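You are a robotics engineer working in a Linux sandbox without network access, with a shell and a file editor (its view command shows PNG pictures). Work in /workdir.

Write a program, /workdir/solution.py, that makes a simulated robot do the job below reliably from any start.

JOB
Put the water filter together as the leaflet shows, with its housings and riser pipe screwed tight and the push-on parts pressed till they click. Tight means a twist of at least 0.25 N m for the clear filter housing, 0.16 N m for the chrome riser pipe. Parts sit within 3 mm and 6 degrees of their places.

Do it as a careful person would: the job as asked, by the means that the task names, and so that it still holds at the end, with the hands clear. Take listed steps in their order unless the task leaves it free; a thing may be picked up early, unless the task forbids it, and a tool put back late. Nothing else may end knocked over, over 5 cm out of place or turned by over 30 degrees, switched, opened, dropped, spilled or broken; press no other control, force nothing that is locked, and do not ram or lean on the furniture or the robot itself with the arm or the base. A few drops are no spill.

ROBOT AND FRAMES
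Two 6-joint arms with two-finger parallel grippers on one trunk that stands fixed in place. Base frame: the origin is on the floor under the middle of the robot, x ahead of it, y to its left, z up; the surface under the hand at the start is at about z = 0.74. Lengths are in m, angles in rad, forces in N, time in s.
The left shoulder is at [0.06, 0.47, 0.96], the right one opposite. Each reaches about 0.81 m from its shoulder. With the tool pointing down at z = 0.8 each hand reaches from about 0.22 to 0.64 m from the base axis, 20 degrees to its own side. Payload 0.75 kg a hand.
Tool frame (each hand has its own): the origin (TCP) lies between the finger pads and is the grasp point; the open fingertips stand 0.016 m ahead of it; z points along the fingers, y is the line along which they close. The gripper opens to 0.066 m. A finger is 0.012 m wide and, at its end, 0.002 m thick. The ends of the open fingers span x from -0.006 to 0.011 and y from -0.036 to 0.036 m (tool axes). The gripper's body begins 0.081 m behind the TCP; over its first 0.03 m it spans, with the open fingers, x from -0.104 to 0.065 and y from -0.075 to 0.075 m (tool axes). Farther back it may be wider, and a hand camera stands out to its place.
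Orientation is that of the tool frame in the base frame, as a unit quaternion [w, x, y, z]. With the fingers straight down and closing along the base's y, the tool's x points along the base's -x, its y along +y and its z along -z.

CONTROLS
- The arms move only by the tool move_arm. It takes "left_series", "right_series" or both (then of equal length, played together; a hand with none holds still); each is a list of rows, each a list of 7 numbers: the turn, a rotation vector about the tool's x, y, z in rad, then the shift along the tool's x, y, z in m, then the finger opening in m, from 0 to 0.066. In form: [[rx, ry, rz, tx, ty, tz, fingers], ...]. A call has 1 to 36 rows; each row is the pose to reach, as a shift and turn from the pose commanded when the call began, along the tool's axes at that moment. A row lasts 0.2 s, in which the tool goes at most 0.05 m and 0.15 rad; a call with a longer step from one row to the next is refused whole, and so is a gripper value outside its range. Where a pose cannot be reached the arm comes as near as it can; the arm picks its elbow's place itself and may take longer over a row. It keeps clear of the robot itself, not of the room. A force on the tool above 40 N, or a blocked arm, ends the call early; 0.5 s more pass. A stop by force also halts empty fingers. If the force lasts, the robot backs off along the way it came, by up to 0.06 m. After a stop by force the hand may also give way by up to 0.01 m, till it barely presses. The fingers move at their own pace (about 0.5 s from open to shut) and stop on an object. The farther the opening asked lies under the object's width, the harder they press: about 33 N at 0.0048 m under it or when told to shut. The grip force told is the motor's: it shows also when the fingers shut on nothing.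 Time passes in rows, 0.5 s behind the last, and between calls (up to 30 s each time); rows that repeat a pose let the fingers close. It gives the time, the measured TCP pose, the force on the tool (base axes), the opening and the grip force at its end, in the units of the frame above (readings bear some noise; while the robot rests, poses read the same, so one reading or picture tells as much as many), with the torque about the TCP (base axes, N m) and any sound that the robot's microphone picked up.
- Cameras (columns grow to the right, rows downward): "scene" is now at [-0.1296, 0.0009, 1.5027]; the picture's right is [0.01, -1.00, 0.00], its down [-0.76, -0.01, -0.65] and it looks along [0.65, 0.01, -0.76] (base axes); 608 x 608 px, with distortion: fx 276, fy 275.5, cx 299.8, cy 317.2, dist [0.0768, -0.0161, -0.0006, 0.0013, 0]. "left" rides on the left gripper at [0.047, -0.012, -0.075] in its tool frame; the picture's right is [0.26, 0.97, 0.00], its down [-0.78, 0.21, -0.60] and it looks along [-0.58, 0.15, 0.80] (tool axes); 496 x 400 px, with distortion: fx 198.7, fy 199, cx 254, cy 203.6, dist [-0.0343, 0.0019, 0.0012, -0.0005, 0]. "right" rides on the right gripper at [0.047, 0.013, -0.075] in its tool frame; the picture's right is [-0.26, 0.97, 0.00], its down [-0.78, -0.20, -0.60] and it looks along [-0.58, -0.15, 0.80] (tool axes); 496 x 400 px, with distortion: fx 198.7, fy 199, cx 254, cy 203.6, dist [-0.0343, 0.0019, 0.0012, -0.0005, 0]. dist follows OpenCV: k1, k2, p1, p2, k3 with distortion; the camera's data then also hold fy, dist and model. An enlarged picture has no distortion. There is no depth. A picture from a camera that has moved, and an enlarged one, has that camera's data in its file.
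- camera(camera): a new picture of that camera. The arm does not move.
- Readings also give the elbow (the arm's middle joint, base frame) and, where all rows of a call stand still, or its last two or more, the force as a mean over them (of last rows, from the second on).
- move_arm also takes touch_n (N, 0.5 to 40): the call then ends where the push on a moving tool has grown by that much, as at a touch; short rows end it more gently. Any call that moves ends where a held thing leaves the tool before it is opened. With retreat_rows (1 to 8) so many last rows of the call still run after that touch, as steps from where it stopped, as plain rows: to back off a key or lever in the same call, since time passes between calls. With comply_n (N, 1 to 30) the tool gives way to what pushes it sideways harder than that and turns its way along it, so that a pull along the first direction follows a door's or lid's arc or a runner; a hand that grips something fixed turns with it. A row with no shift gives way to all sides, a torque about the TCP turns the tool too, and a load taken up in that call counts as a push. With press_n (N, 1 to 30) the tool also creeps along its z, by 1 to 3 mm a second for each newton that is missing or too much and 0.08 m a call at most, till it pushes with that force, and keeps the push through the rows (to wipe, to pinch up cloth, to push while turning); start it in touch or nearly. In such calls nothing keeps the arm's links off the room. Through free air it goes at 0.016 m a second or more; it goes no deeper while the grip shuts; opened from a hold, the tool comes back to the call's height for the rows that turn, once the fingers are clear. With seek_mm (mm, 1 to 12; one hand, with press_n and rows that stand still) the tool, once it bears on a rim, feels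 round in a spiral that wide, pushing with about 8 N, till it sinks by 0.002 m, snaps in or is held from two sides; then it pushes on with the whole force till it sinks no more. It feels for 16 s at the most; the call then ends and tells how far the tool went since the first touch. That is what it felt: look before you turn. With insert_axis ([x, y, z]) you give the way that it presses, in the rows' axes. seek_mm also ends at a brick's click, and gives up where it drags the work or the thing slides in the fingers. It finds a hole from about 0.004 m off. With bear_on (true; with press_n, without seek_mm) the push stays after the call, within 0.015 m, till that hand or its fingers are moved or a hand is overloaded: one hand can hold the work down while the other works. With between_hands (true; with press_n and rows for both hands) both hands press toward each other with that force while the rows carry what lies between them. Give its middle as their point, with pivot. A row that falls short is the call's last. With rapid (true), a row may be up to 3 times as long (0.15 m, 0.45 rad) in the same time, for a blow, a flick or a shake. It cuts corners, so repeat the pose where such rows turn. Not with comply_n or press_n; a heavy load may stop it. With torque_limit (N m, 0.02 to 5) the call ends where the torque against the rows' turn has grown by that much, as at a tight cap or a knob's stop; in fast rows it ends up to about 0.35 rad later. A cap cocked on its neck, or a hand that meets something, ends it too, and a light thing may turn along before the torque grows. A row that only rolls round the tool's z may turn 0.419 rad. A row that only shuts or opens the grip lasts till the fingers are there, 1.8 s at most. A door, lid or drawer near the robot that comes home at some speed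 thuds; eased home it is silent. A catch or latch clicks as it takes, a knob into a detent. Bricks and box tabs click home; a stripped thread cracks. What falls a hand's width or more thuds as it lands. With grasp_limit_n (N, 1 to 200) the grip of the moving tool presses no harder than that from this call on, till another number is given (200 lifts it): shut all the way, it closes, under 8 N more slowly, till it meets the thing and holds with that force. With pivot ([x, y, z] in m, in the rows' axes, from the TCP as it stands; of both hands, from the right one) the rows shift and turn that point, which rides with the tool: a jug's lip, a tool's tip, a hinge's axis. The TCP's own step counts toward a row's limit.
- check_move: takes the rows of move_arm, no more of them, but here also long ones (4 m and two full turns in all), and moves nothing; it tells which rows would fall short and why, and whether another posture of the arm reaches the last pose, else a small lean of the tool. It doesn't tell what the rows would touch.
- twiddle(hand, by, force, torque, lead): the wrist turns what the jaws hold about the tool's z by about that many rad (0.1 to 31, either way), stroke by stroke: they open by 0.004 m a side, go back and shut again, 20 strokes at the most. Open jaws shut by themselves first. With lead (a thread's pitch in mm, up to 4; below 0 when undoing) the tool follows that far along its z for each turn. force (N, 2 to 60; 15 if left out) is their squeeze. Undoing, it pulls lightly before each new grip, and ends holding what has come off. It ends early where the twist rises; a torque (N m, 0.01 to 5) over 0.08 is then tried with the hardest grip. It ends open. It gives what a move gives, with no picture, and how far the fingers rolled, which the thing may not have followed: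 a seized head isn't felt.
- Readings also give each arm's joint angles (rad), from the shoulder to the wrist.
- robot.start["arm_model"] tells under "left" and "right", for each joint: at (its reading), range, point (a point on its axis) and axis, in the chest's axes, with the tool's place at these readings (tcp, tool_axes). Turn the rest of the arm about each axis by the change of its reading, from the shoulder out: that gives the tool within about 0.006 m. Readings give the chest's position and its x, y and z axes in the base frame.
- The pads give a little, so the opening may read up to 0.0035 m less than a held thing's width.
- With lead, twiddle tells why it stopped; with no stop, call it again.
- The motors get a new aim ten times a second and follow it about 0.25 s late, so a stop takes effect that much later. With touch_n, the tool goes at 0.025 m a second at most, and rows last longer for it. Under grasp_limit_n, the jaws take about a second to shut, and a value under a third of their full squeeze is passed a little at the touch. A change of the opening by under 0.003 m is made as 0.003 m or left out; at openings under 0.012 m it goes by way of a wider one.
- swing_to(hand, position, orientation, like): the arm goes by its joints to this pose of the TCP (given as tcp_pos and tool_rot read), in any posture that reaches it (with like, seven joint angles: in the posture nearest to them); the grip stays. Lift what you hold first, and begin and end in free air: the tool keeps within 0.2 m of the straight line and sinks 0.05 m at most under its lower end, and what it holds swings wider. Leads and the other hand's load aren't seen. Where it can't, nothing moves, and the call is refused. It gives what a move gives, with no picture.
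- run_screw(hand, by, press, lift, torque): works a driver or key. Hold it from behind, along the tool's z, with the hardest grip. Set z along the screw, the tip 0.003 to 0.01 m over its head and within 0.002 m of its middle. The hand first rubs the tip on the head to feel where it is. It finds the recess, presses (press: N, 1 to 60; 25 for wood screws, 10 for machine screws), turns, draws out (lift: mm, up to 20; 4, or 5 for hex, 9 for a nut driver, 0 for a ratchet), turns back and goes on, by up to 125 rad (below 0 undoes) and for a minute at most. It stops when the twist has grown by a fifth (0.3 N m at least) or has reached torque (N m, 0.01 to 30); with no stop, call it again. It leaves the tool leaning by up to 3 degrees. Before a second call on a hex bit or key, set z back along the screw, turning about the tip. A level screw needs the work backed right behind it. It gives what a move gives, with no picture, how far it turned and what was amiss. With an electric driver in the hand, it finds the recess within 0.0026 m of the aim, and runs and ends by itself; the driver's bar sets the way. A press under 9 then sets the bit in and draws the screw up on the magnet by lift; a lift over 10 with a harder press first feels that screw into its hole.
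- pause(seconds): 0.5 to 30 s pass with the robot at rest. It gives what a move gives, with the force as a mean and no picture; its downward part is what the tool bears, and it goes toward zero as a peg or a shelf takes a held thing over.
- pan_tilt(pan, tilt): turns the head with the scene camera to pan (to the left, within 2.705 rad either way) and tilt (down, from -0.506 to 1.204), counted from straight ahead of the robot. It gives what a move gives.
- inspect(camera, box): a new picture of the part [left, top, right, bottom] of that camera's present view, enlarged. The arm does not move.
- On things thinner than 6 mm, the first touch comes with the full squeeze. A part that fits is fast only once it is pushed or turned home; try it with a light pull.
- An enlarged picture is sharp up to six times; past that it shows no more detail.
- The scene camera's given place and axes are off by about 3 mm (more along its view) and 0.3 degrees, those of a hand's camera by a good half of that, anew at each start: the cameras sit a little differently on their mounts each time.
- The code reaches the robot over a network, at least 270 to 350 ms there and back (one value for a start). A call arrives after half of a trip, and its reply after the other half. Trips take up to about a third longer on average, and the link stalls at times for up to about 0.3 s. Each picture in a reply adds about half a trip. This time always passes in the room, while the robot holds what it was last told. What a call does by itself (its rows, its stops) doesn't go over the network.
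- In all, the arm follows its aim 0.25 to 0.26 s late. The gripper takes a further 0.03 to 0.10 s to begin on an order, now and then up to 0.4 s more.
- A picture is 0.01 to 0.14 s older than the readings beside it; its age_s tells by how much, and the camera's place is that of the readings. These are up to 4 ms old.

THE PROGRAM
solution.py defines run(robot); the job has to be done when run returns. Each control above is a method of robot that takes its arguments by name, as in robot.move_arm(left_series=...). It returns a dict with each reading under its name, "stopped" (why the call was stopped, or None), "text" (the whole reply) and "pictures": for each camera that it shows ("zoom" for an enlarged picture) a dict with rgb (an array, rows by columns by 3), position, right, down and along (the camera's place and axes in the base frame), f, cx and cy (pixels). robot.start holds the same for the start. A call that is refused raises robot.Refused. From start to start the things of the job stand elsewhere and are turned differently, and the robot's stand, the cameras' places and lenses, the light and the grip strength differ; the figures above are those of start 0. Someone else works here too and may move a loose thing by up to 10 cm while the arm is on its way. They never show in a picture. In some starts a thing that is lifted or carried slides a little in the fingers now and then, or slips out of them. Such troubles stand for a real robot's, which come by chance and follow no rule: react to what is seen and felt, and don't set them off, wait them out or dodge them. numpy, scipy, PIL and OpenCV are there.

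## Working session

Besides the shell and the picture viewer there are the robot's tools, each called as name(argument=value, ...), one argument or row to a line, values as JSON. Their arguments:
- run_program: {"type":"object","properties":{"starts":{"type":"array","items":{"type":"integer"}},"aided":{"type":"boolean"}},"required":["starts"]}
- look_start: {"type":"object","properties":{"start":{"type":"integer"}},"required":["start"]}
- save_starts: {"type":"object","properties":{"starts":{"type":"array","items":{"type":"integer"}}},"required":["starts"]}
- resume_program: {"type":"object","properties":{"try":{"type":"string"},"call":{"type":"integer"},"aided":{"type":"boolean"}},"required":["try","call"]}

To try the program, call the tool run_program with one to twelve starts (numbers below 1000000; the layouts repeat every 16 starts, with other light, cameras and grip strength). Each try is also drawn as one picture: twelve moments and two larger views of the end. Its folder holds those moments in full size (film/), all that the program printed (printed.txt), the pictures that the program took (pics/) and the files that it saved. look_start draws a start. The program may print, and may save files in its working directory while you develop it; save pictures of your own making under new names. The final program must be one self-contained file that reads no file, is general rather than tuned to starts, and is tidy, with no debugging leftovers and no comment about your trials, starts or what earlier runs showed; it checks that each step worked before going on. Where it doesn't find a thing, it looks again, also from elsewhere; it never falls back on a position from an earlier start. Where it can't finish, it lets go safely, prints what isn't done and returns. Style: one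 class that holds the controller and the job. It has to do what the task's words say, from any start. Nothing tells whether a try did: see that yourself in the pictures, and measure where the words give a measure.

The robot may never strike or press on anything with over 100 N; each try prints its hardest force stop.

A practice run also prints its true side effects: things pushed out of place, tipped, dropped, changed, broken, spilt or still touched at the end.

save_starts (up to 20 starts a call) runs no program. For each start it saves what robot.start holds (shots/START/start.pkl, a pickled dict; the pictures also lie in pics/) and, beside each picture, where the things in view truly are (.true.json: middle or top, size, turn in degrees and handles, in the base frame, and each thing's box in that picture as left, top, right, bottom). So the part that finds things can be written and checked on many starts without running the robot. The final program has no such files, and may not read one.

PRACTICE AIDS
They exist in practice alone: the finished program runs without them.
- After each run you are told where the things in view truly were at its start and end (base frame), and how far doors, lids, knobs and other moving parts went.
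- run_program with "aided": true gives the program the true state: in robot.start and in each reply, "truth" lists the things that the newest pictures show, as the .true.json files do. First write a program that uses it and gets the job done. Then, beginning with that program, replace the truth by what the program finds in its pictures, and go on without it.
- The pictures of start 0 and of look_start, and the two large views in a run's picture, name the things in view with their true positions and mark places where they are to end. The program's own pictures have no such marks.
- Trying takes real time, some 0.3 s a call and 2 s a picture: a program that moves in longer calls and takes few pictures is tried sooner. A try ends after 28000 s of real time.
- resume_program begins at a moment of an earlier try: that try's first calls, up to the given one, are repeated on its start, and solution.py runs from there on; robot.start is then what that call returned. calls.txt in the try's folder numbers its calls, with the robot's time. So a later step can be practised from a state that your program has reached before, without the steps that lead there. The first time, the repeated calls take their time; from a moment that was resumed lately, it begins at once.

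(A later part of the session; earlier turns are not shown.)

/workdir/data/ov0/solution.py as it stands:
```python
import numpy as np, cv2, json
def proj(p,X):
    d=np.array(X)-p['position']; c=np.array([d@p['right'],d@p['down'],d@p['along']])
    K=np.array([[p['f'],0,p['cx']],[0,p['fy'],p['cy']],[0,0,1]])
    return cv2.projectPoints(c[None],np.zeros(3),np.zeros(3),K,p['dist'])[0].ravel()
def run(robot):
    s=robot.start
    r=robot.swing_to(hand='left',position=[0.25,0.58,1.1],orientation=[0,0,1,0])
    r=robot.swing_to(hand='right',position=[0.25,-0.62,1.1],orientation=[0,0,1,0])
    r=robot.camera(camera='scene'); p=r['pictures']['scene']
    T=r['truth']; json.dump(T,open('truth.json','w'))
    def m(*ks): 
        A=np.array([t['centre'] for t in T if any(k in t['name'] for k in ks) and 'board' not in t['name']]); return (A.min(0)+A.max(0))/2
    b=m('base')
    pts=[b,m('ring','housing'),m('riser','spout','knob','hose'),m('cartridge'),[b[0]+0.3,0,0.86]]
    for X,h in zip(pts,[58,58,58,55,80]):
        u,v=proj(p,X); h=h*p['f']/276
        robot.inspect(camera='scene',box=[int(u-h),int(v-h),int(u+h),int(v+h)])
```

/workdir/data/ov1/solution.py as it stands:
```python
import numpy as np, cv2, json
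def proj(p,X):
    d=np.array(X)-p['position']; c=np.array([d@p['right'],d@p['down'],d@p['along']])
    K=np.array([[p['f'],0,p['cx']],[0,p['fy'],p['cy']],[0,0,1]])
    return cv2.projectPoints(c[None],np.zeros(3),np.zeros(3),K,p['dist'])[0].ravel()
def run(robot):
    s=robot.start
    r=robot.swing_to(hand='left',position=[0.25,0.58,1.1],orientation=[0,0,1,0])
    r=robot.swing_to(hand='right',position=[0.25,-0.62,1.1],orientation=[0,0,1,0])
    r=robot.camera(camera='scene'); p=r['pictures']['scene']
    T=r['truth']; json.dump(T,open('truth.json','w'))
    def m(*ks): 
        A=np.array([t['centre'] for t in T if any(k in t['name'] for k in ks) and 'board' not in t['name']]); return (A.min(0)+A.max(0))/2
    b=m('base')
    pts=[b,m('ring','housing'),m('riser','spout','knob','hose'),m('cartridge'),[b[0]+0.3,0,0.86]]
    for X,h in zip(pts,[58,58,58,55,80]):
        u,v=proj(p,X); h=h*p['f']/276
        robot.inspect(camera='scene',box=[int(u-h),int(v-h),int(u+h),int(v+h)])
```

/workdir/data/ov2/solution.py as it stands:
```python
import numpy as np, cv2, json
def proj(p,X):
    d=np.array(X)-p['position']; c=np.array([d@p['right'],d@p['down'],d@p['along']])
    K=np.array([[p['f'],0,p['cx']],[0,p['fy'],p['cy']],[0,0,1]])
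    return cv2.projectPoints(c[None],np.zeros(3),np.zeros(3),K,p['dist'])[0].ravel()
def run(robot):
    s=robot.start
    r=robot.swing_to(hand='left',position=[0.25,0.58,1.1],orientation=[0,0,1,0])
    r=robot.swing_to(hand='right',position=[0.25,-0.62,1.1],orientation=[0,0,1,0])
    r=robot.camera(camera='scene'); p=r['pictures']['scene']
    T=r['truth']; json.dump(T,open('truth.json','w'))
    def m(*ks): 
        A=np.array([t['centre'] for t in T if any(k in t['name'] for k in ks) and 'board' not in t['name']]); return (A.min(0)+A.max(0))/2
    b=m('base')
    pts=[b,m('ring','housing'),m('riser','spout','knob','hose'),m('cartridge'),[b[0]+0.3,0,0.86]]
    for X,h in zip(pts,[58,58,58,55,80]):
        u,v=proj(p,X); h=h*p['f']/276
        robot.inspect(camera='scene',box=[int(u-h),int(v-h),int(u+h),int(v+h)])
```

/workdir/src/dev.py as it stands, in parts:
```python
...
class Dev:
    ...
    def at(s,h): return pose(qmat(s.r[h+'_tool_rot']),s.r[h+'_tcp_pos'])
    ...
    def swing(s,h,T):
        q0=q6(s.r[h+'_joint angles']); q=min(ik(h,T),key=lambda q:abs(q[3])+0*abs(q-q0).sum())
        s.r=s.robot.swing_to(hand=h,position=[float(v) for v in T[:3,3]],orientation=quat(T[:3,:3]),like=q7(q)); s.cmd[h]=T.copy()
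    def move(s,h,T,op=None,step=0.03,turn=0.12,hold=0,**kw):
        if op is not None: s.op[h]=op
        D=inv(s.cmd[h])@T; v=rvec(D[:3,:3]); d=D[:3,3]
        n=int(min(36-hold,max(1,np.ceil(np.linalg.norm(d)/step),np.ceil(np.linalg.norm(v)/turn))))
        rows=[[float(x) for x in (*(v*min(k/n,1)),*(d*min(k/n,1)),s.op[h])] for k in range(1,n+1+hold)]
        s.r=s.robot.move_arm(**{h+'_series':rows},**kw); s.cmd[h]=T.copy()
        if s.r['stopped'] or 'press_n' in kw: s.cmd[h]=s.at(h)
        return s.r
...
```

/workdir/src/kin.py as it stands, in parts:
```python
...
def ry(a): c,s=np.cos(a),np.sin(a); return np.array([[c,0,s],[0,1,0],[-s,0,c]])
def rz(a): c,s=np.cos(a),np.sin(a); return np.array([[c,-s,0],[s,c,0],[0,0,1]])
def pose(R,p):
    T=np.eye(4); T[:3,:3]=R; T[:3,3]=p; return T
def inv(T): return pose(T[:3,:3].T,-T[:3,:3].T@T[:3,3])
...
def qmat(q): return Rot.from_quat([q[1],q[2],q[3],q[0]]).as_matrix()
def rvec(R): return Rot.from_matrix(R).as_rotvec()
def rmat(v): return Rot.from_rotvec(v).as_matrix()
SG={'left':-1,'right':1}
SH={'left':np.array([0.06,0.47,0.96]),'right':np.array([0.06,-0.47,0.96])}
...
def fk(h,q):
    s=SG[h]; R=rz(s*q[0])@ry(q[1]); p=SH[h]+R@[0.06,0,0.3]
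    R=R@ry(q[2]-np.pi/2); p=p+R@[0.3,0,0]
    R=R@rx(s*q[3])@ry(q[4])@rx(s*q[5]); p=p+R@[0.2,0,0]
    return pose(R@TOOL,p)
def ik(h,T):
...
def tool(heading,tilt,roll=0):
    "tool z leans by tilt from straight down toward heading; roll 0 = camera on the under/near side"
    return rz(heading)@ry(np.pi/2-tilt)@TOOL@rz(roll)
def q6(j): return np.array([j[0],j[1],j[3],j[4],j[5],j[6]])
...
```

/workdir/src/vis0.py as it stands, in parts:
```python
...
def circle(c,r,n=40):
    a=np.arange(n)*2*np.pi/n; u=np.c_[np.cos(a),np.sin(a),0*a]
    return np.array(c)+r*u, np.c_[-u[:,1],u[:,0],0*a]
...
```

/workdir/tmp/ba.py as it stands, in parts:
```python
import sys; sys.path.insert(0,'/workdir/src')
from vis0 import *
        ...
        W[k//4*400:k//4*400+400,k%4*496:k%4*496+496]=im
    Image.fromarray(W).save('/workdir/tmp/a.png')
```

```bash
cd /workdir
cat > src/exp3.py <<'EOF'
def run(robot):
    s=Dev(robot); rng=np.random.default_rng(1); log=[]
    b=[t for t in robot.start['truth'] if 'base' in t['name']][0]; B=np.array(b['centre'])
    park={'left':pose(tool(0,0),[0.25,0.58,1.1]),'right':pose(tool(0,0),[0.25,-0.58,1.1])}
    for h in SG: s.swing(h,park[h])
    r=robot.camera(camera='scene'); p=r['pictures']['scene']; d=B-p['position']
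    u=p['f']*(d@p['right'])/(d@p['along'])+p['cx']; v=p['f']*(d@p['down'])/(d@p['along'])+p['cy']
    log.append(('scene',None,None,robot.inspect(camera='scene',box=[int(u-55),int(v-55),int(u+55),int(v+55)]),r['truth']))
    for h in SG:
        p=robot.start['pictures'][h]; s0=robot.start
        Tc=inv(pose(qmat(s0[h+'_tool_rot']),s0[h+'_tcp_pos']))@pose(np.column_stack([p['right'],p['down'],p['along']]),p['position'])
        n=0
        while n<20:
            P=np.array([rng.uniform(.25,.6),-SG[h]*rng.uniform(-.1,.33),rng.uniform(.9,.98)])
            rad=np.arctan2(*(P-SH[h])[1::-1])
            T=pose(tool(rad+rng.uniform(-1.6,1.6),rng.uniform(-.3,1.0),rng.uniform(-3,3)),P)
            q=[q for q in ik(h,T) if abs(q[3])<1.7]
            if not q or q[0][2]<0.75 or abs(q[0][4])<.25 or abs(q[0][5])>2.8: continue
            c=(inv(T@Tc)@np.r_[B,1])[:3]
            if c[2]<.05 or np.linalg.norm(c)>.3 or not(abs(c[0]/c[2])<.5 and -.75<c[1]/c[2]<-.3): continue
            if min((T@[x,y,-.081,1])[2] for x,y in ((-.104,0),(.065,.075),(.065,-.075)))<.9: continue
            n+=1
            try: s.swing(h,T)
            except robot.Refused as e: print('refused',e); continue
            log.append(('swing',h,T,s.r,None))
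            for k in range(3):
                D=pose(rmat(rng.normal(size=3)*[.03,.015,.01][k]),rng.normal(size=3)*[.012,.005,.003][k])
                s.move(h,s.cmd[h]@D); log.append(('move',h,s.cmd[h].copy(),s.r,robot.camera(camera=h)['pictures'][h] if k!=1 else None))
        s.swing(h,park[h])
    pickle.dump(log,open('log.pkl','wb'))
EOF
cat src/kin.py src/dev.py src/exp3.py > solution.py
```

```text
(no output)
```

run_program(
  starts=[0,22],
  aided=true,
)

```text
start 0: the program ran to its end; ended at 271 s after 246 calls; force stops 0; side effects: none; picture: runs/008_start0/film.png
truly, at the start (base frame, m): white filter base middle [0.436, 0.074, 0.764], turned -168.0 degrees; red seal ring middle [0.362, 0.417, 0.757], turned 101.0 degrees; white sediment cartridge middle [0.511, -0.276, 0.788], turned 48.0 degrees; red seal ring middle [0.377, 0.34, 0.757], turned 101.0 degrees; black carbon cartridge middle [0.573, -0.324, 0.788], turned 89.0 degrees; red seal ring middle [0.391, 0.264, 0.757], turned 101.0 degrees; green mineral cartridge middle [0.632, -0.122, 0.78], turned 44.0 degrees; clear filter housing middle [0.457, 0.421, 0.774], turned -16.0 degrees; clear filter housing middle [0.505, 0.364, 0.793], turned 101.0 degrees; clear filter housing middle [0.481, 0.295, 0.774], turned 90.0 degrees; chrome riser pipe middle [0.441, -0.253, 0.759], turned -98.0 degrees; chrome swivel spout middle [0.387, -0.354, 0.757], turned -108.0 degrees; blue tap knob middle [0.47, -0.336, 0.756], turned 129.0 degrees; orange hose connector middle [0.49, -0.22, 0.757], turned 30.0 degrees; green housing board middle [0.446, 0.353, 0.747], turned -79.0 degrees; beige cartridge board middle [0.445, -0.275, 0.751], turned -90.0 degrees
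truly, at the end (base frame, m): white filter base middle [0.436, 0.074, 0.764], turned -168.0 degrees; red seal ring middle [0.362, 0.417, 0.757], turned 101.0 degrees; white sediment cartridge middle [0.511, -0.276, 0.788], turned 48.0 degrees; red seal ring middle [0.377, 0.34, 0.757], turned 101.0 degrees; black carbon cartridge middle [0.573, -0.324, 0.788], turned 89.0 degrees; red seal ring middle [0.391, 0.264, 0.757], turned 101.0 degrees; green mineral cartridge middle [0.632, -0.122, 0.78], turned 44.0 degrees; clear filter housing middle [0.457, 0.421, 0.774], turned -16.0 degrees; clear filter housing middle [0.505, 0.364, 0.793], turned 101.0 degrees; clear filter housing middle [0.481, 0.295, 0.774], turned 90.0 degrees; chrome riser pipe middle [0.441, -0.253, 0.759], turned -98.0 degrees; chrome swivel spout middle [0.387, -0.354, 0.757], turned -108.0 degrees; blue tap knob middle [0.47, -0.336, 0.756], turned 129.0 degrees; orange hose connector middle [0.49, -0.22, 0.757], turned 30.0 degrees

start 22: the program ran to its end; ended at 277 s after 246 calls; force stops 0; side effects: none; picture: runs/008_start22/film.png
truly, at the start (base frame, m): white filter base middle [0.372, 0.029, 0.764], turned -112.0 degrees; red seal ring middle [0.299, 0.423, 0.757], turned 88.0 degrees; white sediment cartridge middle [0.485, -0.203, 0.788], turned 96.0 degrees; red seal ring middle [0.297, 0.345, 0.757], turned 88.0 degrees; black carbon cartridge middle [0.583, -0.177, 0.78], turned 4.0 degrees; red seal ring middle [0.294, 0.267, 0.757], turned 88.0 degrees; green mineral cartridge middle [0.508, -0.128, 0.78], turned -63.0 degrees; clear filter housing middle [0.429, 0.419, 0.793], turned 88.0 degrees; clear filter housing middle [0.427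, 0.341, 0.793], turned 88.0 degrees; clear filter housing middle [0.424, 0.263, 0.793], turned 88.0 degrees; chrome riser pipe middle [0.328, -0.297, 0.759], turned 53.0 degrees; chrome swivel spout middle [0.383, -0.248, 0.757], turned -38.0 degrees; blue tap knob middle [0.375, -0.395, 0.756], turned 9.0 degrees; orange hose connector middle [0.399, -0.307, 0.757], turned 154.0 degrees; green housing board middle [0.367, 0.343, 0.747], turned -92.0 degrees; beige cartridge board middle [0.359, -0.293, 0.751], turned -89.0 degrees
truly, at the end (base frame, m): white filter base middle [0.372, 0.029, 0.764], turned -112.0 degrees; red seal ring middle [0.299, 0.423, 0.757], turned 88.0 degrees; white sediment cartridge middle [0.485, -0.203, 0.788], turned 96.0 degrees; red seal ring middle [0.297, 0.345, 0.757], turned 88.0 degrees; black carbon cartridge middle [0.583, -0.177, 0.78], turned 4.0 degrees; red seal ring middle [0.294, 0.267, 0.757], turned 88.0 degrees; green mineral cartridge middle [0.508, -0.128, 0.78], turned -63.0 degrees; clear filter housing middle [0.429, 0.419, 0.793], turned 88.0 degrees; clear filter housing middle [0.427, 0.341, 0.793], turned 88.0 degrees; clear filter housing middle [0.424, 0.263, 0.793], turned 88.0 degrees; chrome riser pipe middle [0.328, -0.297, 0.759], turned 53.0 degrees; chrome swivel spout middle [0.383, -0.248, 0.757], turned -38.0 degrees; blue tap knob middle [0.375, -0.395, 0.756], turned 9.0 degrees; orange hose connector middle [0.399, -0.307, 0.757], turned 154.0 degrees; green housing board middle [0.367, 0.343, 0.747], turned -92.0 degrees
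```

```bash
cd /workdir; cp runs/008_start0/log.pkl data/exp3_0.pkl; cp runs/008_start22/log.pkl data/exp3_22.pkl; cat runs/008*/printed.txt
```

```text
(no output)
```

```bash
cd /workdir; cat > tmp/fr.py <<'EOF'
import sys; sys.path.insert(0,'/workdir/src')
from vis0 import *
import pickle
np.set_printoptions(precision=1,suppress=True,linewidth=170)
from PIL import Image
W=np.full((4*260,6*300,3),255,np.uint8); row=0
for st in (0,22):
  L=pickle.load(open(f'/workdir/data/exp3_{st}.pkl','rb'))[1:]
  for h in SG:
    A=[]; 
    for tag,hh,T,r,p in L:
        if hh!=h: continue
        q=q6(r[h+'_joint angles']); qc=min(ik(h,T),key=lambda x:abs(x-q).sum())
        Tr=pose(qmat(r[h+'_tool_rot']),r[h+'_tcp_pos'])
        if tag=='move': A.append(np.c_[qc-q0,q-q0,qc-q,qc-qc0])
        q0=q; qc0=qc
    A=np.array(A)*1e3
    for j in range(6):
        ox,oy=j*300+150,row*260+130
        cv2.line(W,(ox-140,oy),(ox+140,oy),(200,200,200)); cv2.line(W,(ox,oy-120),(ox,oy+120),(200,200,200))
        for k in (-20,-10,10,20): cv2.line(W,(ox-140,oy-4*k),(ox+140,oy-4*k),(235,235,235))
        for a in A[:,j]: cv2.circle(W,(int(ox+np.clip(a[0]*2.5,-140,140)),int(oy-np.clip(a[2]*4,-120,120))),2,(200,0,0),-1)
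        cv2.putText(W,f'{st} {h} j{j}',(ox-140,oy-110),0,.5,(0,0,0))
    row+=1
Image.fromarray(W).save('/workdir/tmp/a.png')
EOF
python3 tmp/fr.py
```

```text
(no output)
```

View /workdir/tmp/a.png

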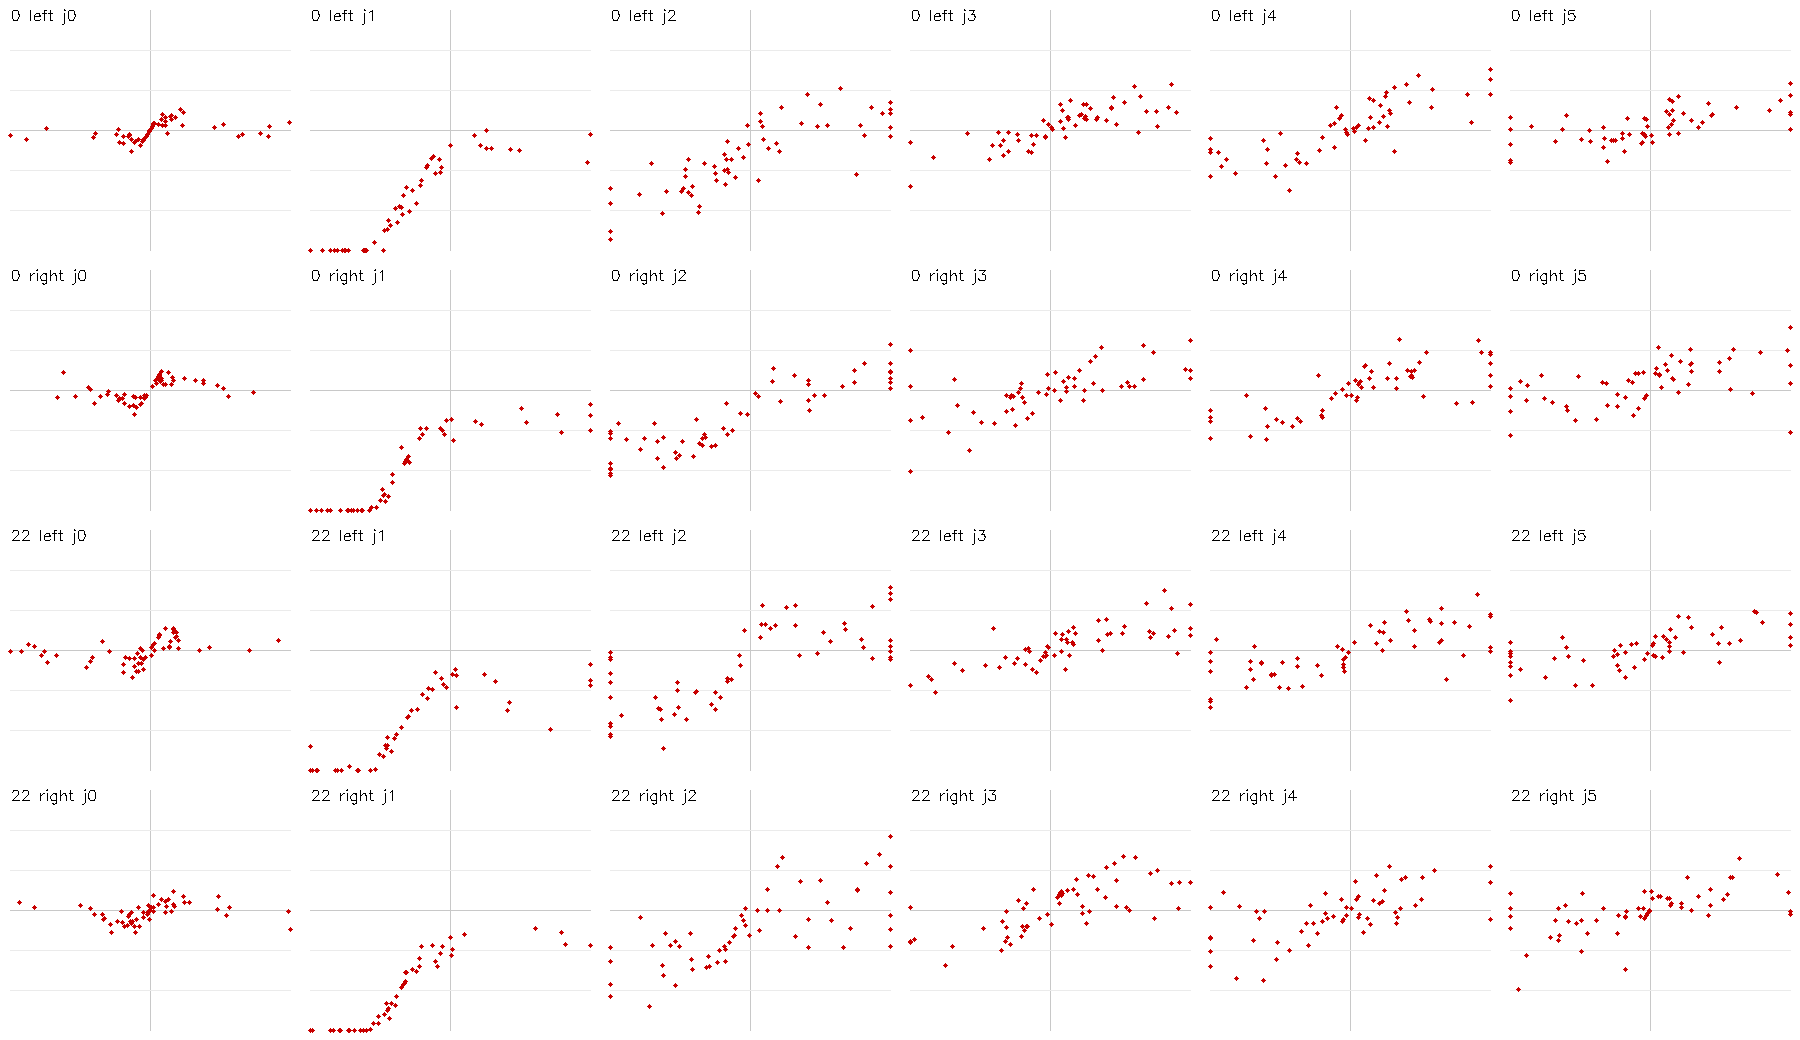

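```bash
cd /workdir; cat > src/exp4.py <<'EOF'
def run(robot):
    s=Dev(robot); h='left'; np.set_printoptions(precision=1,suppress=True,linewidth=200)
    T=pose(tool(np.radians(-46),np.radians(20),0),[0.431,0.070,0.90])
    s.swing(h,T); q0=min(ik(h,T),key=lambda q:abs(q[3]))
    sc=np.array([2,6,4,3,3,3])*1e-3
    def rep(tag,qc):
        q=min(ik(h,s.at(h)),key=lambda q:abs(q-q0).sum())
        print(tag,'q',(q-q0)*1e3,'c-q',(qc-q)*1e3)
    for hold in (0,4):
      for k in [2,4,5,6,5,4,3,2,1,0,-1,-2,-3,-2,-1,0,1,2,3,4]:
        qc=q0+k*sc; s.move(h,fk(h,qc),hold=hold); rep('%2d'%k,qc)
      s.r=robot.pause(seconds=2); rep('p2',qc)
      s.r=robot.pause(seconds=5); rep('p5',qc)
EOF
cat src/kin.py src/dev.py src/exp4.py > solution.py
cat > tools.sh <<'EOF'
last(){ ls -d /workdir/runs/* | tail -1; }
EOF
```

```text
(no output)
```

run_program(
  starts=[0],
  aided=true,
)

```text
start 0: the program ran to its end; ended at 76 s after 45 calls; force stops 0; side effects: none; picture: runs/009_start0/film.png
truly, at the start (base frame, m): white filter base middle [0.436, 0.074, 0.764], turned -168.0 degrees; red seal ring middle [0.362, 0.417, 0.757], turned 101.0 degrees; white sediment cartridge middle [0.511, -0.276, 0.788], turned 48.0 degrees; red seal ring middle [0.377, 0.34, 0.757], turned 101.0 degrees; black carbon cartridge middle [0.573, -0.324, 0.788], turned 89.0 degrees; red seal ring middle [0.391, 0.264, 0.757], turned 101.0 degrees; green mineral cartridge middle [0.632, -0.122, 0.78], turned 44.0 degrees; clear filter housing middle [0.457, 0.421, 0.774], turned -16.0 degrees; clear filter housing middle [0.505, 0.364, 0.793], turned 101.0 degrees; clear filter housing middle [0.481, 0.295, 0.774], turned 90.0 degrees; chrome riser pipe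 middle [0.441, -0.253, 0.759], turned -98.0 degrees; chrome swivel spout middle [0.387, -0.354, 0.757], turned -108.0 degrees; blue tap knob middle [0.47, -0.336, 0.756], turned 129.0 degrees; orange hose connector middle [0.49, -0.22, 0.757], turned 30.0 degrees; green housing board middle [0.446, 0.353, 0.747], turned -79.0 degrees; beige cartridge board middle [0.445, -0.275, 0.751], turned -90.0 degrees
truly, at the end (base frame, m): white filter base middle [0.436, 0.074, 0.764], turned -168.0 degrees; red seal ring middle [0.362, 0.417, 0.757], turned 101.0 degrees; white sediment cartridge middle [0.511, -0.276, 0.788], turned 48.0 degrees; red seal ring middle [0.377, 0.34, 0.757], turned 101.0 degrees; black carbon cartridge middle [0.573, -0.324, 0.788], turned 89.0 degrees; red seal ring middle [0.391, 0.264, 0.757], turned 101.0 degrees; green mineral cartridge middle [0.632, -0.122, 0.78], turned 44.0 degrees; clear filter housing middle [0.457, 0.421, 0.774], turned -16.0 degrees; clear filter housing middle [0.505, 0.364, 0.793], turned 101.0 degrees; clear filter housing middle [0.481, 0.295, 0.774], turned 90.0 degrees; chrome riser pipe middle [0.441, -0.253, 0.759], turned -98.0 degrees; chrome swivel spout middle [0.387, -0.354, 0.757], turned -108.0 degrees; blue tap knob middle [0.47, -0.336, 0.756], turned 129.0 degrees; orange hose connector middle [0.49, -0.22, 0.757], turned 30.0 degrees; green housing board middle [0.446, 0.353, 0.747], turned -79.0 degrees; beige cartridge board middle [0.445, -0.275, 0.751], turned -90.0 degrees
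2 -6.2] c-q [ -1.1 -36.7 -13.4  -3.3  -6.2   0.2]
-3 q [ -3.3  15.3   6.1 -10.4  -5.9  -5.9] c-q [ -2.7 -33.3 -18.1   1.4  -3.1  -3.1]
-2 q [-3.2 15.9  3.1 -9.5 -6.3 -4.5] c-q [ -0.8 -27.9 -11.1   3.5   0.3  -1.5]
-1 q [-3.5 16.1  4.2 -6.1 -6.3 -5.7] c-q [  1.5 -22.1  -8.2   3.1   3.3   2.7]
 0 q [-2.6 15.1  5.8 -3.6 -1.6 -4.3] c-q [  2.6 -15.1  -5.8   3.6   1.6   4.3]
 1 q [-2.6 15.8  7.1  1.4  1.2 -4.4] c-q [ 4.6 -9.8 -3.1  1.6  1.8  7.4]
 2 q [ 1.4 16.  14.7  3.7  2.6  5.7] c-q [ 2.6 -4.  -6.7  2.3  3.4  0.3]
 3 q [ 2.3 20.8 16.2  8.2  5.4  6.9] c-q [ 3.7 -2.8 -4.2  0.8  3.6  2.1]
 4 q [ 4.7 26.9 19.  11.1  8.6  9.2] c-q [ 3.3 -2.9 -3.   0.9  3.4  2.8]
p2 q [ 4.9 26.1 23.6 11.1  4.8  9.5] c-q [ 3.1 -2.1 -7.6  0.9  7.2  2.5]
p5 q [ 4.7 29.1 22.3 12.1  9.4  8.7] c-q [ 3.3 -5.1 -6.3 -0.1  2.6  3.3]
 2 q [ 4.5 27.9 20.6  6.3  5.9  7.1] c-q [ -0.5 -15.9 -12.6  -0.3   0.1  -1.1]
 4 q [ 4.9 27.7 24.5 12.2  4.1  8.8] c-q [ 3.1 -3.7 -8.5 -0.2  7.9  3.2]
 5 q [ 5.4 34.  24.4 14.8 12.4  8.7] c-q [ 4.6 -4.  -4.4  0.2  2.6  6.3]
 6 q [ 7.3 40.8 26.5 21.6 16.4  7.7] c-q [ 4.7 -4.8 -2.5 -3.6  1.6 10.3]
 5 q [ 8.  40.5 28.3 13.2 15.6 13. ] c-q [  2.  -10.5  -8.3   1.8  -0.6   2. ]
 4 q [ 8.2 40.6 28.7 11.3  6.8 13.4] c-q [ -0.2 -16.6 -12.7   0.7   5.2  -1.4]
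 3 q [ 8.  40.5 27.  11.3  8.6 13.2] c-q [ -2.  -22.5 -15.   -2.3   0.4  -4.2]
 2 q [ 5.3 39.2 17.   5.6  7.1  8.4] c-q [ -1.3 -27.2  -9.    0.4  -1.1  -2.4]
 1 q [ 3.8 39.4 14.   6.1  9.8  6.5] c-q [ -1.8 -33.4 -10.   -3.1  -6.8  -3.5]
 0 q [ 1.9 31.  13.8  0.1  1.   4.4] c-q [ -1.9 -31.  -13.8  -0.1  -1.   -4.4]
-1 q [ 0.3 27.8  7.9  1.2  1.2  2.1] c-q [ -2.3 -33.8 -11.9  -4.2  -4.2  -5.1]
-2 q [-1.9 22.2  3.7 -3.8 -2.1 -5.4] c-q [ -2.1 -34.2 -11.7  -2.2  -3.9  -0.6]
-3 q [ -5.3  14.    4.5  -2.7  -5.7 -10.2] c-q [ -0.7 -32.  -16.5  -6.3  -3.3   1.2]
-2 q [-5.4 14.5  1.  -3.2 -2.5 -7.4] c-q [  1.4 -26.5  -9.   -2.8  -3.5   1.4]
-1 q [-4.8 14.   4.  -3.  -3.  -4.2] c-q [  2.8 -20.   -8.   -0.   -0.    1.2]
 0 q [-5.3 12.9  7.   0.3 -4.1 -4.5] c-q [  5.3 -12.9  -7.   -0.3   4.1   4.5]
 1 q [-0.9 13.6  6.1 -0.9  2.7  1.2] c-q [ 2.9 -7.6 -2.1  3.9  0.3  1.8]
 2 q [ 0.5 17.  15.1  6.6  4.9  1.4] c-q [ 3.5 -5.  -7.1 -0.6  1.1  4.6]
 3 q [ 4.  24.4 15.8  5.  12.2  9.1] c-q [ 2.  -6.4 -3.8  4.  -3.2 -0.1]
 4 q [ 3.8 27.8 21.3 12.4 11.7  7.6] c-q [ 4.2 -3.8 -5.3 -0.4  0.3  4.4]
p2 q [ 4.2 28.2 22.  13.6 12.5  5.6] c-q [ 3.8 -4.2 -6.  -1.6 -0.5  6.4]
p5 q [ 5.  30.1 21.8 12.1 13.4  7.1] c-q [ 3.  -6.1 -5.8 -0.1 -1.4  4.9]
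```

```bash
cd /workdir; . tools.sh; head -22 $(last)/printed.txt
```

```text
 2 q [ 2.7 17.  10.9  2.4  3.8  5.8] c-q [ 1.3 -5.  -2.9  3.6  2.2  0.2]
 4 q [ 6.7 27.5 18.8  5.9  7.9  6.8] c-q [ 1.3 -3.5 -2.8  6.1  4.1  5.2]
 5 q [ 8.9 34.6 23.2  9.6 16.5 16.9] c-q [ 1.1 -4.6 -3.2  5.4 -1.5 -1.9]
 6 q [ 9.8 35.8 31.6 12.8 14.2 21.3] c-q [ 2.2  0.2 -7.6  5.2  3.8 -3.3]
 5 q [ 9.8 38.6 30.8 11.4 17.6 15.8] c-q [  0.2  -8.6 -10.8   3.6  -2.6  -0.8]
 4 q [ 9.6 38.7 29.9 10.5 12.1 16. ] c-q [ -1.6 -14.7 -13.9   1.5  -0.1  -4. ]
 3 q [ 9.3 38.7 22.4 12.1 12.5 14.1] c-q [ -3.3 -20.7 -10.4  -3.1  -3.5  -5.1]
 2 q [ 7.7 37.2 20.2  5.2 10.5  7.2] c-q [ -3.7 -25.2 -12.2   0.8  -4.5  -1.2]
 1 q [ 4.  36.4 12.5  7.1  9.9  1.7] c-q [ -2.  -30.4  -8.5  -4.1  -6.9   1.3]
 0 q [ 1.7 32.7 13.5  0.2  2.2 -2.3] c-q [ -1.7 -32.7 -13.5  -0.2  -2.2   2.3]
-1 q [ 0.5 28.6 10.9 -3.7  1.7 -1.4] c-q [ -2.5 -34.6 -14.9   0.7  -4.7  -1.6]
-2 q [-2.9 24.7  5.4 -2.7  0.2 -6.2] c-q [ -1.1 -36.7 -13.4  -3.3  -6.2   0.2]
-3 q [ -3.3  15.3   6.1 -10.4  -5.9  -5.9] c-q [ -2.7 -33.3 -18.1   1.4  -3.1  -3.1]
-2 q [-3.2 15.9  3.1 -9.5 -6.3 -4.5] c-q [ -0.8 -27.9 -11.1   3.5   0.3  -1.5]
-1 q [-3.5 16.1  4.2 -6.1 -6.3 -5.7] c-q [  1.5 -22.1  -8.2   3.1   3.3   2.7]
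 0 q [-2.6 15.1  5.8 -3.6 -1.6 -4.3] c-q [  2.6 -15.1  -5.8   3.6   1.6   4.3]
 1 q [-2.6 15.8  7.1  1.4  1.2 -4.4] c-q [ 4.6 -9.8 -3.1  1.6  1.8  7.4]
 2 q [ 1.4 16.  14.7  3.7  2.6  5.7] c-q [ 2.6 -4.  -6.7  2.3  3.4  0.3]
 3 q [ 2.3 20.8 16.2  8.2  5.4  6.9] c-q [ 3.7 -2.8 -4.2  0.8  3.6  2.1]
 4 q [ 4.7 26.9 19.  11.1  8.6  9.2] c-q [ 3.3 -2.9 -3.   0.9  3.4  2.8]
p2 q [ 4.9 26.1 23.6 11.1  4.8  9.5] c-q [ 3.1 -2.1 -7.6  0.9  7.2  2.5]
p5 q [ 4.7 29.1 22.3 12.1  9.4  8.7] c-q [ 3.3 -5.1 -6.3 -0.1  2.6  3.3]
```

```bash
cd /workdir; cat >> src/kin.py <<'EOF'
def jac(h,q):
    T=fk(h,q); J=np.zeros((6,6))
    for j in range(6):
        d=np.zeros(6); d[j]=1e-6; U=fk(h,q+d); J[:3,j]=(U[:3,3]-T[:3,3])/1e-6; J[3:,j]=rvec(U[:3,:3]@T[:3,:3].T)/1e-6
    return J
def qest(h,r):
    q=q6(r[h+'_joint angles']); T=fk(h,q); J=jac(h,q)
    e=np.r_[np.array(r[h+'_tcp_pos'])-T[:3,3],rvec(qmat(r[h+'_tool_rot'])@T[:3,:3].T)]
    w=np.array([1/.15]*3+[1/.8]*3)
    return q+np.linalg.lstsq(np.vstack([J*w[:,None],np.eye(6)/.8]),np.r_[e*w,np.zeros(6)],rcond=None)[0]
EOF
cat > tmp/fr2.py <<'EOF'
import sys; sys.path.insert(0,'/workdir/src')
from vis0 import *
import pickle
np.set_printoptions(precision=2,suppress=True,linewidth=170)
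def levers(h,q):
    T=fk(h,q); w=T[:3,3]-.2*T[:3,2]; el=SH[h]+rz(SG[h]*q[0])@ry(q[1])@[.06,0,.3]; rad=rz(SG[h]*q[0])[:,0]
    return (el-SH[h])@rad,(w-el)@rad,(T[:3,3]-w)@rad
for st in (0,22):
  L=pickle.load(open(f'/workdir/data/exp3_{st}.pkl','rb'))[1:]
  for h in SG:
    A=[];res=[]
    for tag,hh,T,r,p in L:
        if hh!=h: continue
        q=qest(h,r); qc=min(ik(h,T),key=lambda x:abs(x-q).sum()); res.append(q6(r[h+'_joint angles'])-q)
        tau=jac(h,q).T@np.r_[r[h+'_ft_force'],r[h+'_moment']]
        if tag=='move': A.append(np.c_[q-q0,qc-q,tau,np.tile(levers(h,q),(6,1))])
        q0=q
    A=np.array(A); print(st,h,'joint noise',np.std(res,0)*1e3,np.mean(res,0)*1e3)
    for j in range(6):
        a=A[:,j]; lv=a[:,3:6]; G=lv.sum(1)-.4*lv[:,2] if j==1 else lv[:,1]+.6*lv[:,2] if j==2 else lv[:,2] if j==4 else 0*lv[:,0]
        X=np.c_[a[:,1],np.ones(len(a)),G]; c=np.linalg.lstsq(X,a[:,2],rcond=None)[0]
        s=f' j{j} tau~ {c} sd {np.std(a[:,2]-X@c):.3f}'
        for sg in (1,-1):
            m=a[:,0]*sg>.004; e=a[m,1]*1e3; X=np.c_[np.ones(m.sum()),G[m]-G.mean()]; c=np.linalg.lstsq(X,e,rcond=None)[0]
            s+=f' | {sg:+d}: n{m.sum()} {c} sd {np.std(e-X@c):.1f}'
        print(s,'Gm %.2f'%G.mean())
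EOF
python3 tmp/fr2.py
```

```text
0 left joint noise [0.49 0.46 0.47 0.51 0.41 0.46] [ 0.19  1.13 -0.49 -0.07 -0.72 -0.3 ]
 j0 tau~ [-19.05   0.04   0.  ] sd 0.472 | +1: n20 [1.67 0.  ] sd 1.8 | -1: n14 [-1.53  0.  ] sd 1.2 Gm 0.00
 j1 tau~ [ 6.14  0.88 -0.81] sd 1.034 | +1: n15 [ -6.4  -34.38] sd 7.7 | -1: n17 [-36.43 -89.84] sd 2.6 Gm 0.49
 j2 tau~ [-259.45   -9.09   23.68] sd 1.463 | +1: n23 [ -0.19 -29.29] sd 6.1 | -1: n19 [-14.41  60.96] sd 5.9 Gm 0.30
 j3 tau~ [-11.98  -0.01   0.  ] sd 0.168 | +1: n31 [4.04 0.  ] sd 3.0 | -1: n17 [-3.59  0.  ] sd 3.5 Gm 0.00
 j4 tau~ [110.21  -0.48   7.79] sd 1.730 | +1: n24 [  4.97 -42.47] sd 4.8 | -1: n26 [-5.68  2.35] sd 5.0 Gm 0.02
 j5 tau~ [ 1.71 -0.    0.  ] sd 0.035 | +1: n22 [3.49 0.  ] sd 3.0 | -1: n26 [-1.99  0.  ] sd 3.4 Gm 0.00
0 right joint noise [0.57 0.59 0.53 0.51 0.53 0.4 ] [-0.04  1.21 -0.51 -0.18 -0.55 -0.34]
 j0 tau~ [ 2.15 -0.31  0.  ] sd 0.789 | +1: n14 [1.32 0.  ] sd 1.3 | -1: n17 [-1.22  0.  ] sd 1.5 Gm 0.00
 j1 tau~ [ 6.05  2.74 -3.46] sd 0.901 | +1: n14 [ -6.36 -39.43] sd 2.2 | -1: n15 [-36.22 -40.18] sd 7.0 Gm 0.54
 j2 tau~ [-262.87    0.03   -6.08] sd 1.340 | +1: n22 [  1.09 -58.38] sd 4.0 | -1: n29 [-14.17 -89.7 ] sd 4.2 Gm 0.32
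 j3 tau~ [-5.54  0.05  0.  ] sd 0.203 | +1: n26 [3.38 0.  ] sd 4.0 | -1: n26 [-3.94  0.  ] sd 6.1 Gm 0.00
 j4 tau~ [144.23  -0.2    1.55] sd 1.777 | +1: n29 [  3.11 -22.34] sd 4.1 | -1: n20 [ -6.65 -22.09] sd 3.6 Gm 0.06
 j5 tau~ [2.3 0.  0. ] sd 0.045 | +1: n22 [4.21 0.  ] sd 5.2 | -1: n27 [-0.96  0.  ] sd 4.6 Gm 0.00
22 left joint noise [0.54 0.49 0.48 0.55 0.47 0.43] [ 0.12  1.12 -0.49 -0.06 -0.74 -0.3 ]
 j0 tau~ [-8.8  -0.04  0.  ] sd 0.455 | +1: n16 [2.4 0. ] sd 1.9 | -1: n18 [-1.39  0.  ] sd 2.0 Gm 0.00
 j1 tau~ [17.85  1.89 -2.14] sd 0.808 | +1: n16 [ -6.82 -71.67] sd 3.6 | -1: n22 [ -36.59 -116.52] sd 3.8 Gm 0.48
 j2 tau~ [-198.34    4.27  -17.84] sd 1.825 | +1: n22 [  4.01 -11.56] sd 5.5 | -1: n26 [-11.38 -69.32] sd 8.4 Gm 0.30
 j3 tau~ [-6.56 -0.02  0.  ] sd 0.152 | +1: n29 [4.25 0.  ] sd 3.9 | -1: n16 [-3.55  0.  ] sd 3.8 Gm 0.00
 j4 tau~ [146.39  -0.04  -1.56] sd 1.662 | +1: n25 [ 3.64 -4.63] sd 4.4 | -1: n26 [-6.14  4.38] sd 4.2 Gm 0.03
 j5 tau~ [ 1.95 -0.01  0.  ] sd 0.032 | +1: n23 [2.95 0.  ] sd 3.8 | -1: n26 [-2.9  0. ] sd 3.8 Gm 0.00
22 right joint noise [0.6  0.59 0.47 0.51 0.54 0.44] [ 0.13  1.09 -0.51 -0.01 -0.65 -0.33]
 j0 tau~ [ 7.99 -0.05  0.  ] sd 0.880 | +1: n16 [0.79 0.  ] sd 2.0 | -1: n20 [-1.43  0.  ] sd 1.9 Gm 0.00
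 j1 tau~ [12.6  -0.39  1.98] sd 1.137 | +1: n12 [ -7.74 -37.67] sd 2.6 | -1: n17 [ -36.18 -100.92] sd 4.7 Gm 0.52
 j2 tau~ [-190.46  -15.21   45.28] sd 1.904 | +1: n23 [ 0.8 10.1] sd 7.6 | -1: n18 [-13.28  31.03] sd 5.7 Gm 0.30
 j3 tau~ [-0.54  0.05  0.  ] sd 0.250 | +1: n24 [5.07 0.  ] sd 4.8 | -1: n23 [-4.77  0.  ] sd 4.6 Gm 0.00
 j4 tau~ [102.43  -1.39  26.35] sd 1.736 | +1: n23 [ 1.78 -9.55] sd 5.2 | -1: n29 [ -5.07 -39.57] sd 5.9 Gm 0.03
 j5 tau~ [ 2.49 -0.    0.  ] sd 0.042 | +1: n21 [2.39 0.  ] sd 5.5 | -1: n28 [-3.15  0.  ] sd 5.2 Gm 0.00
```

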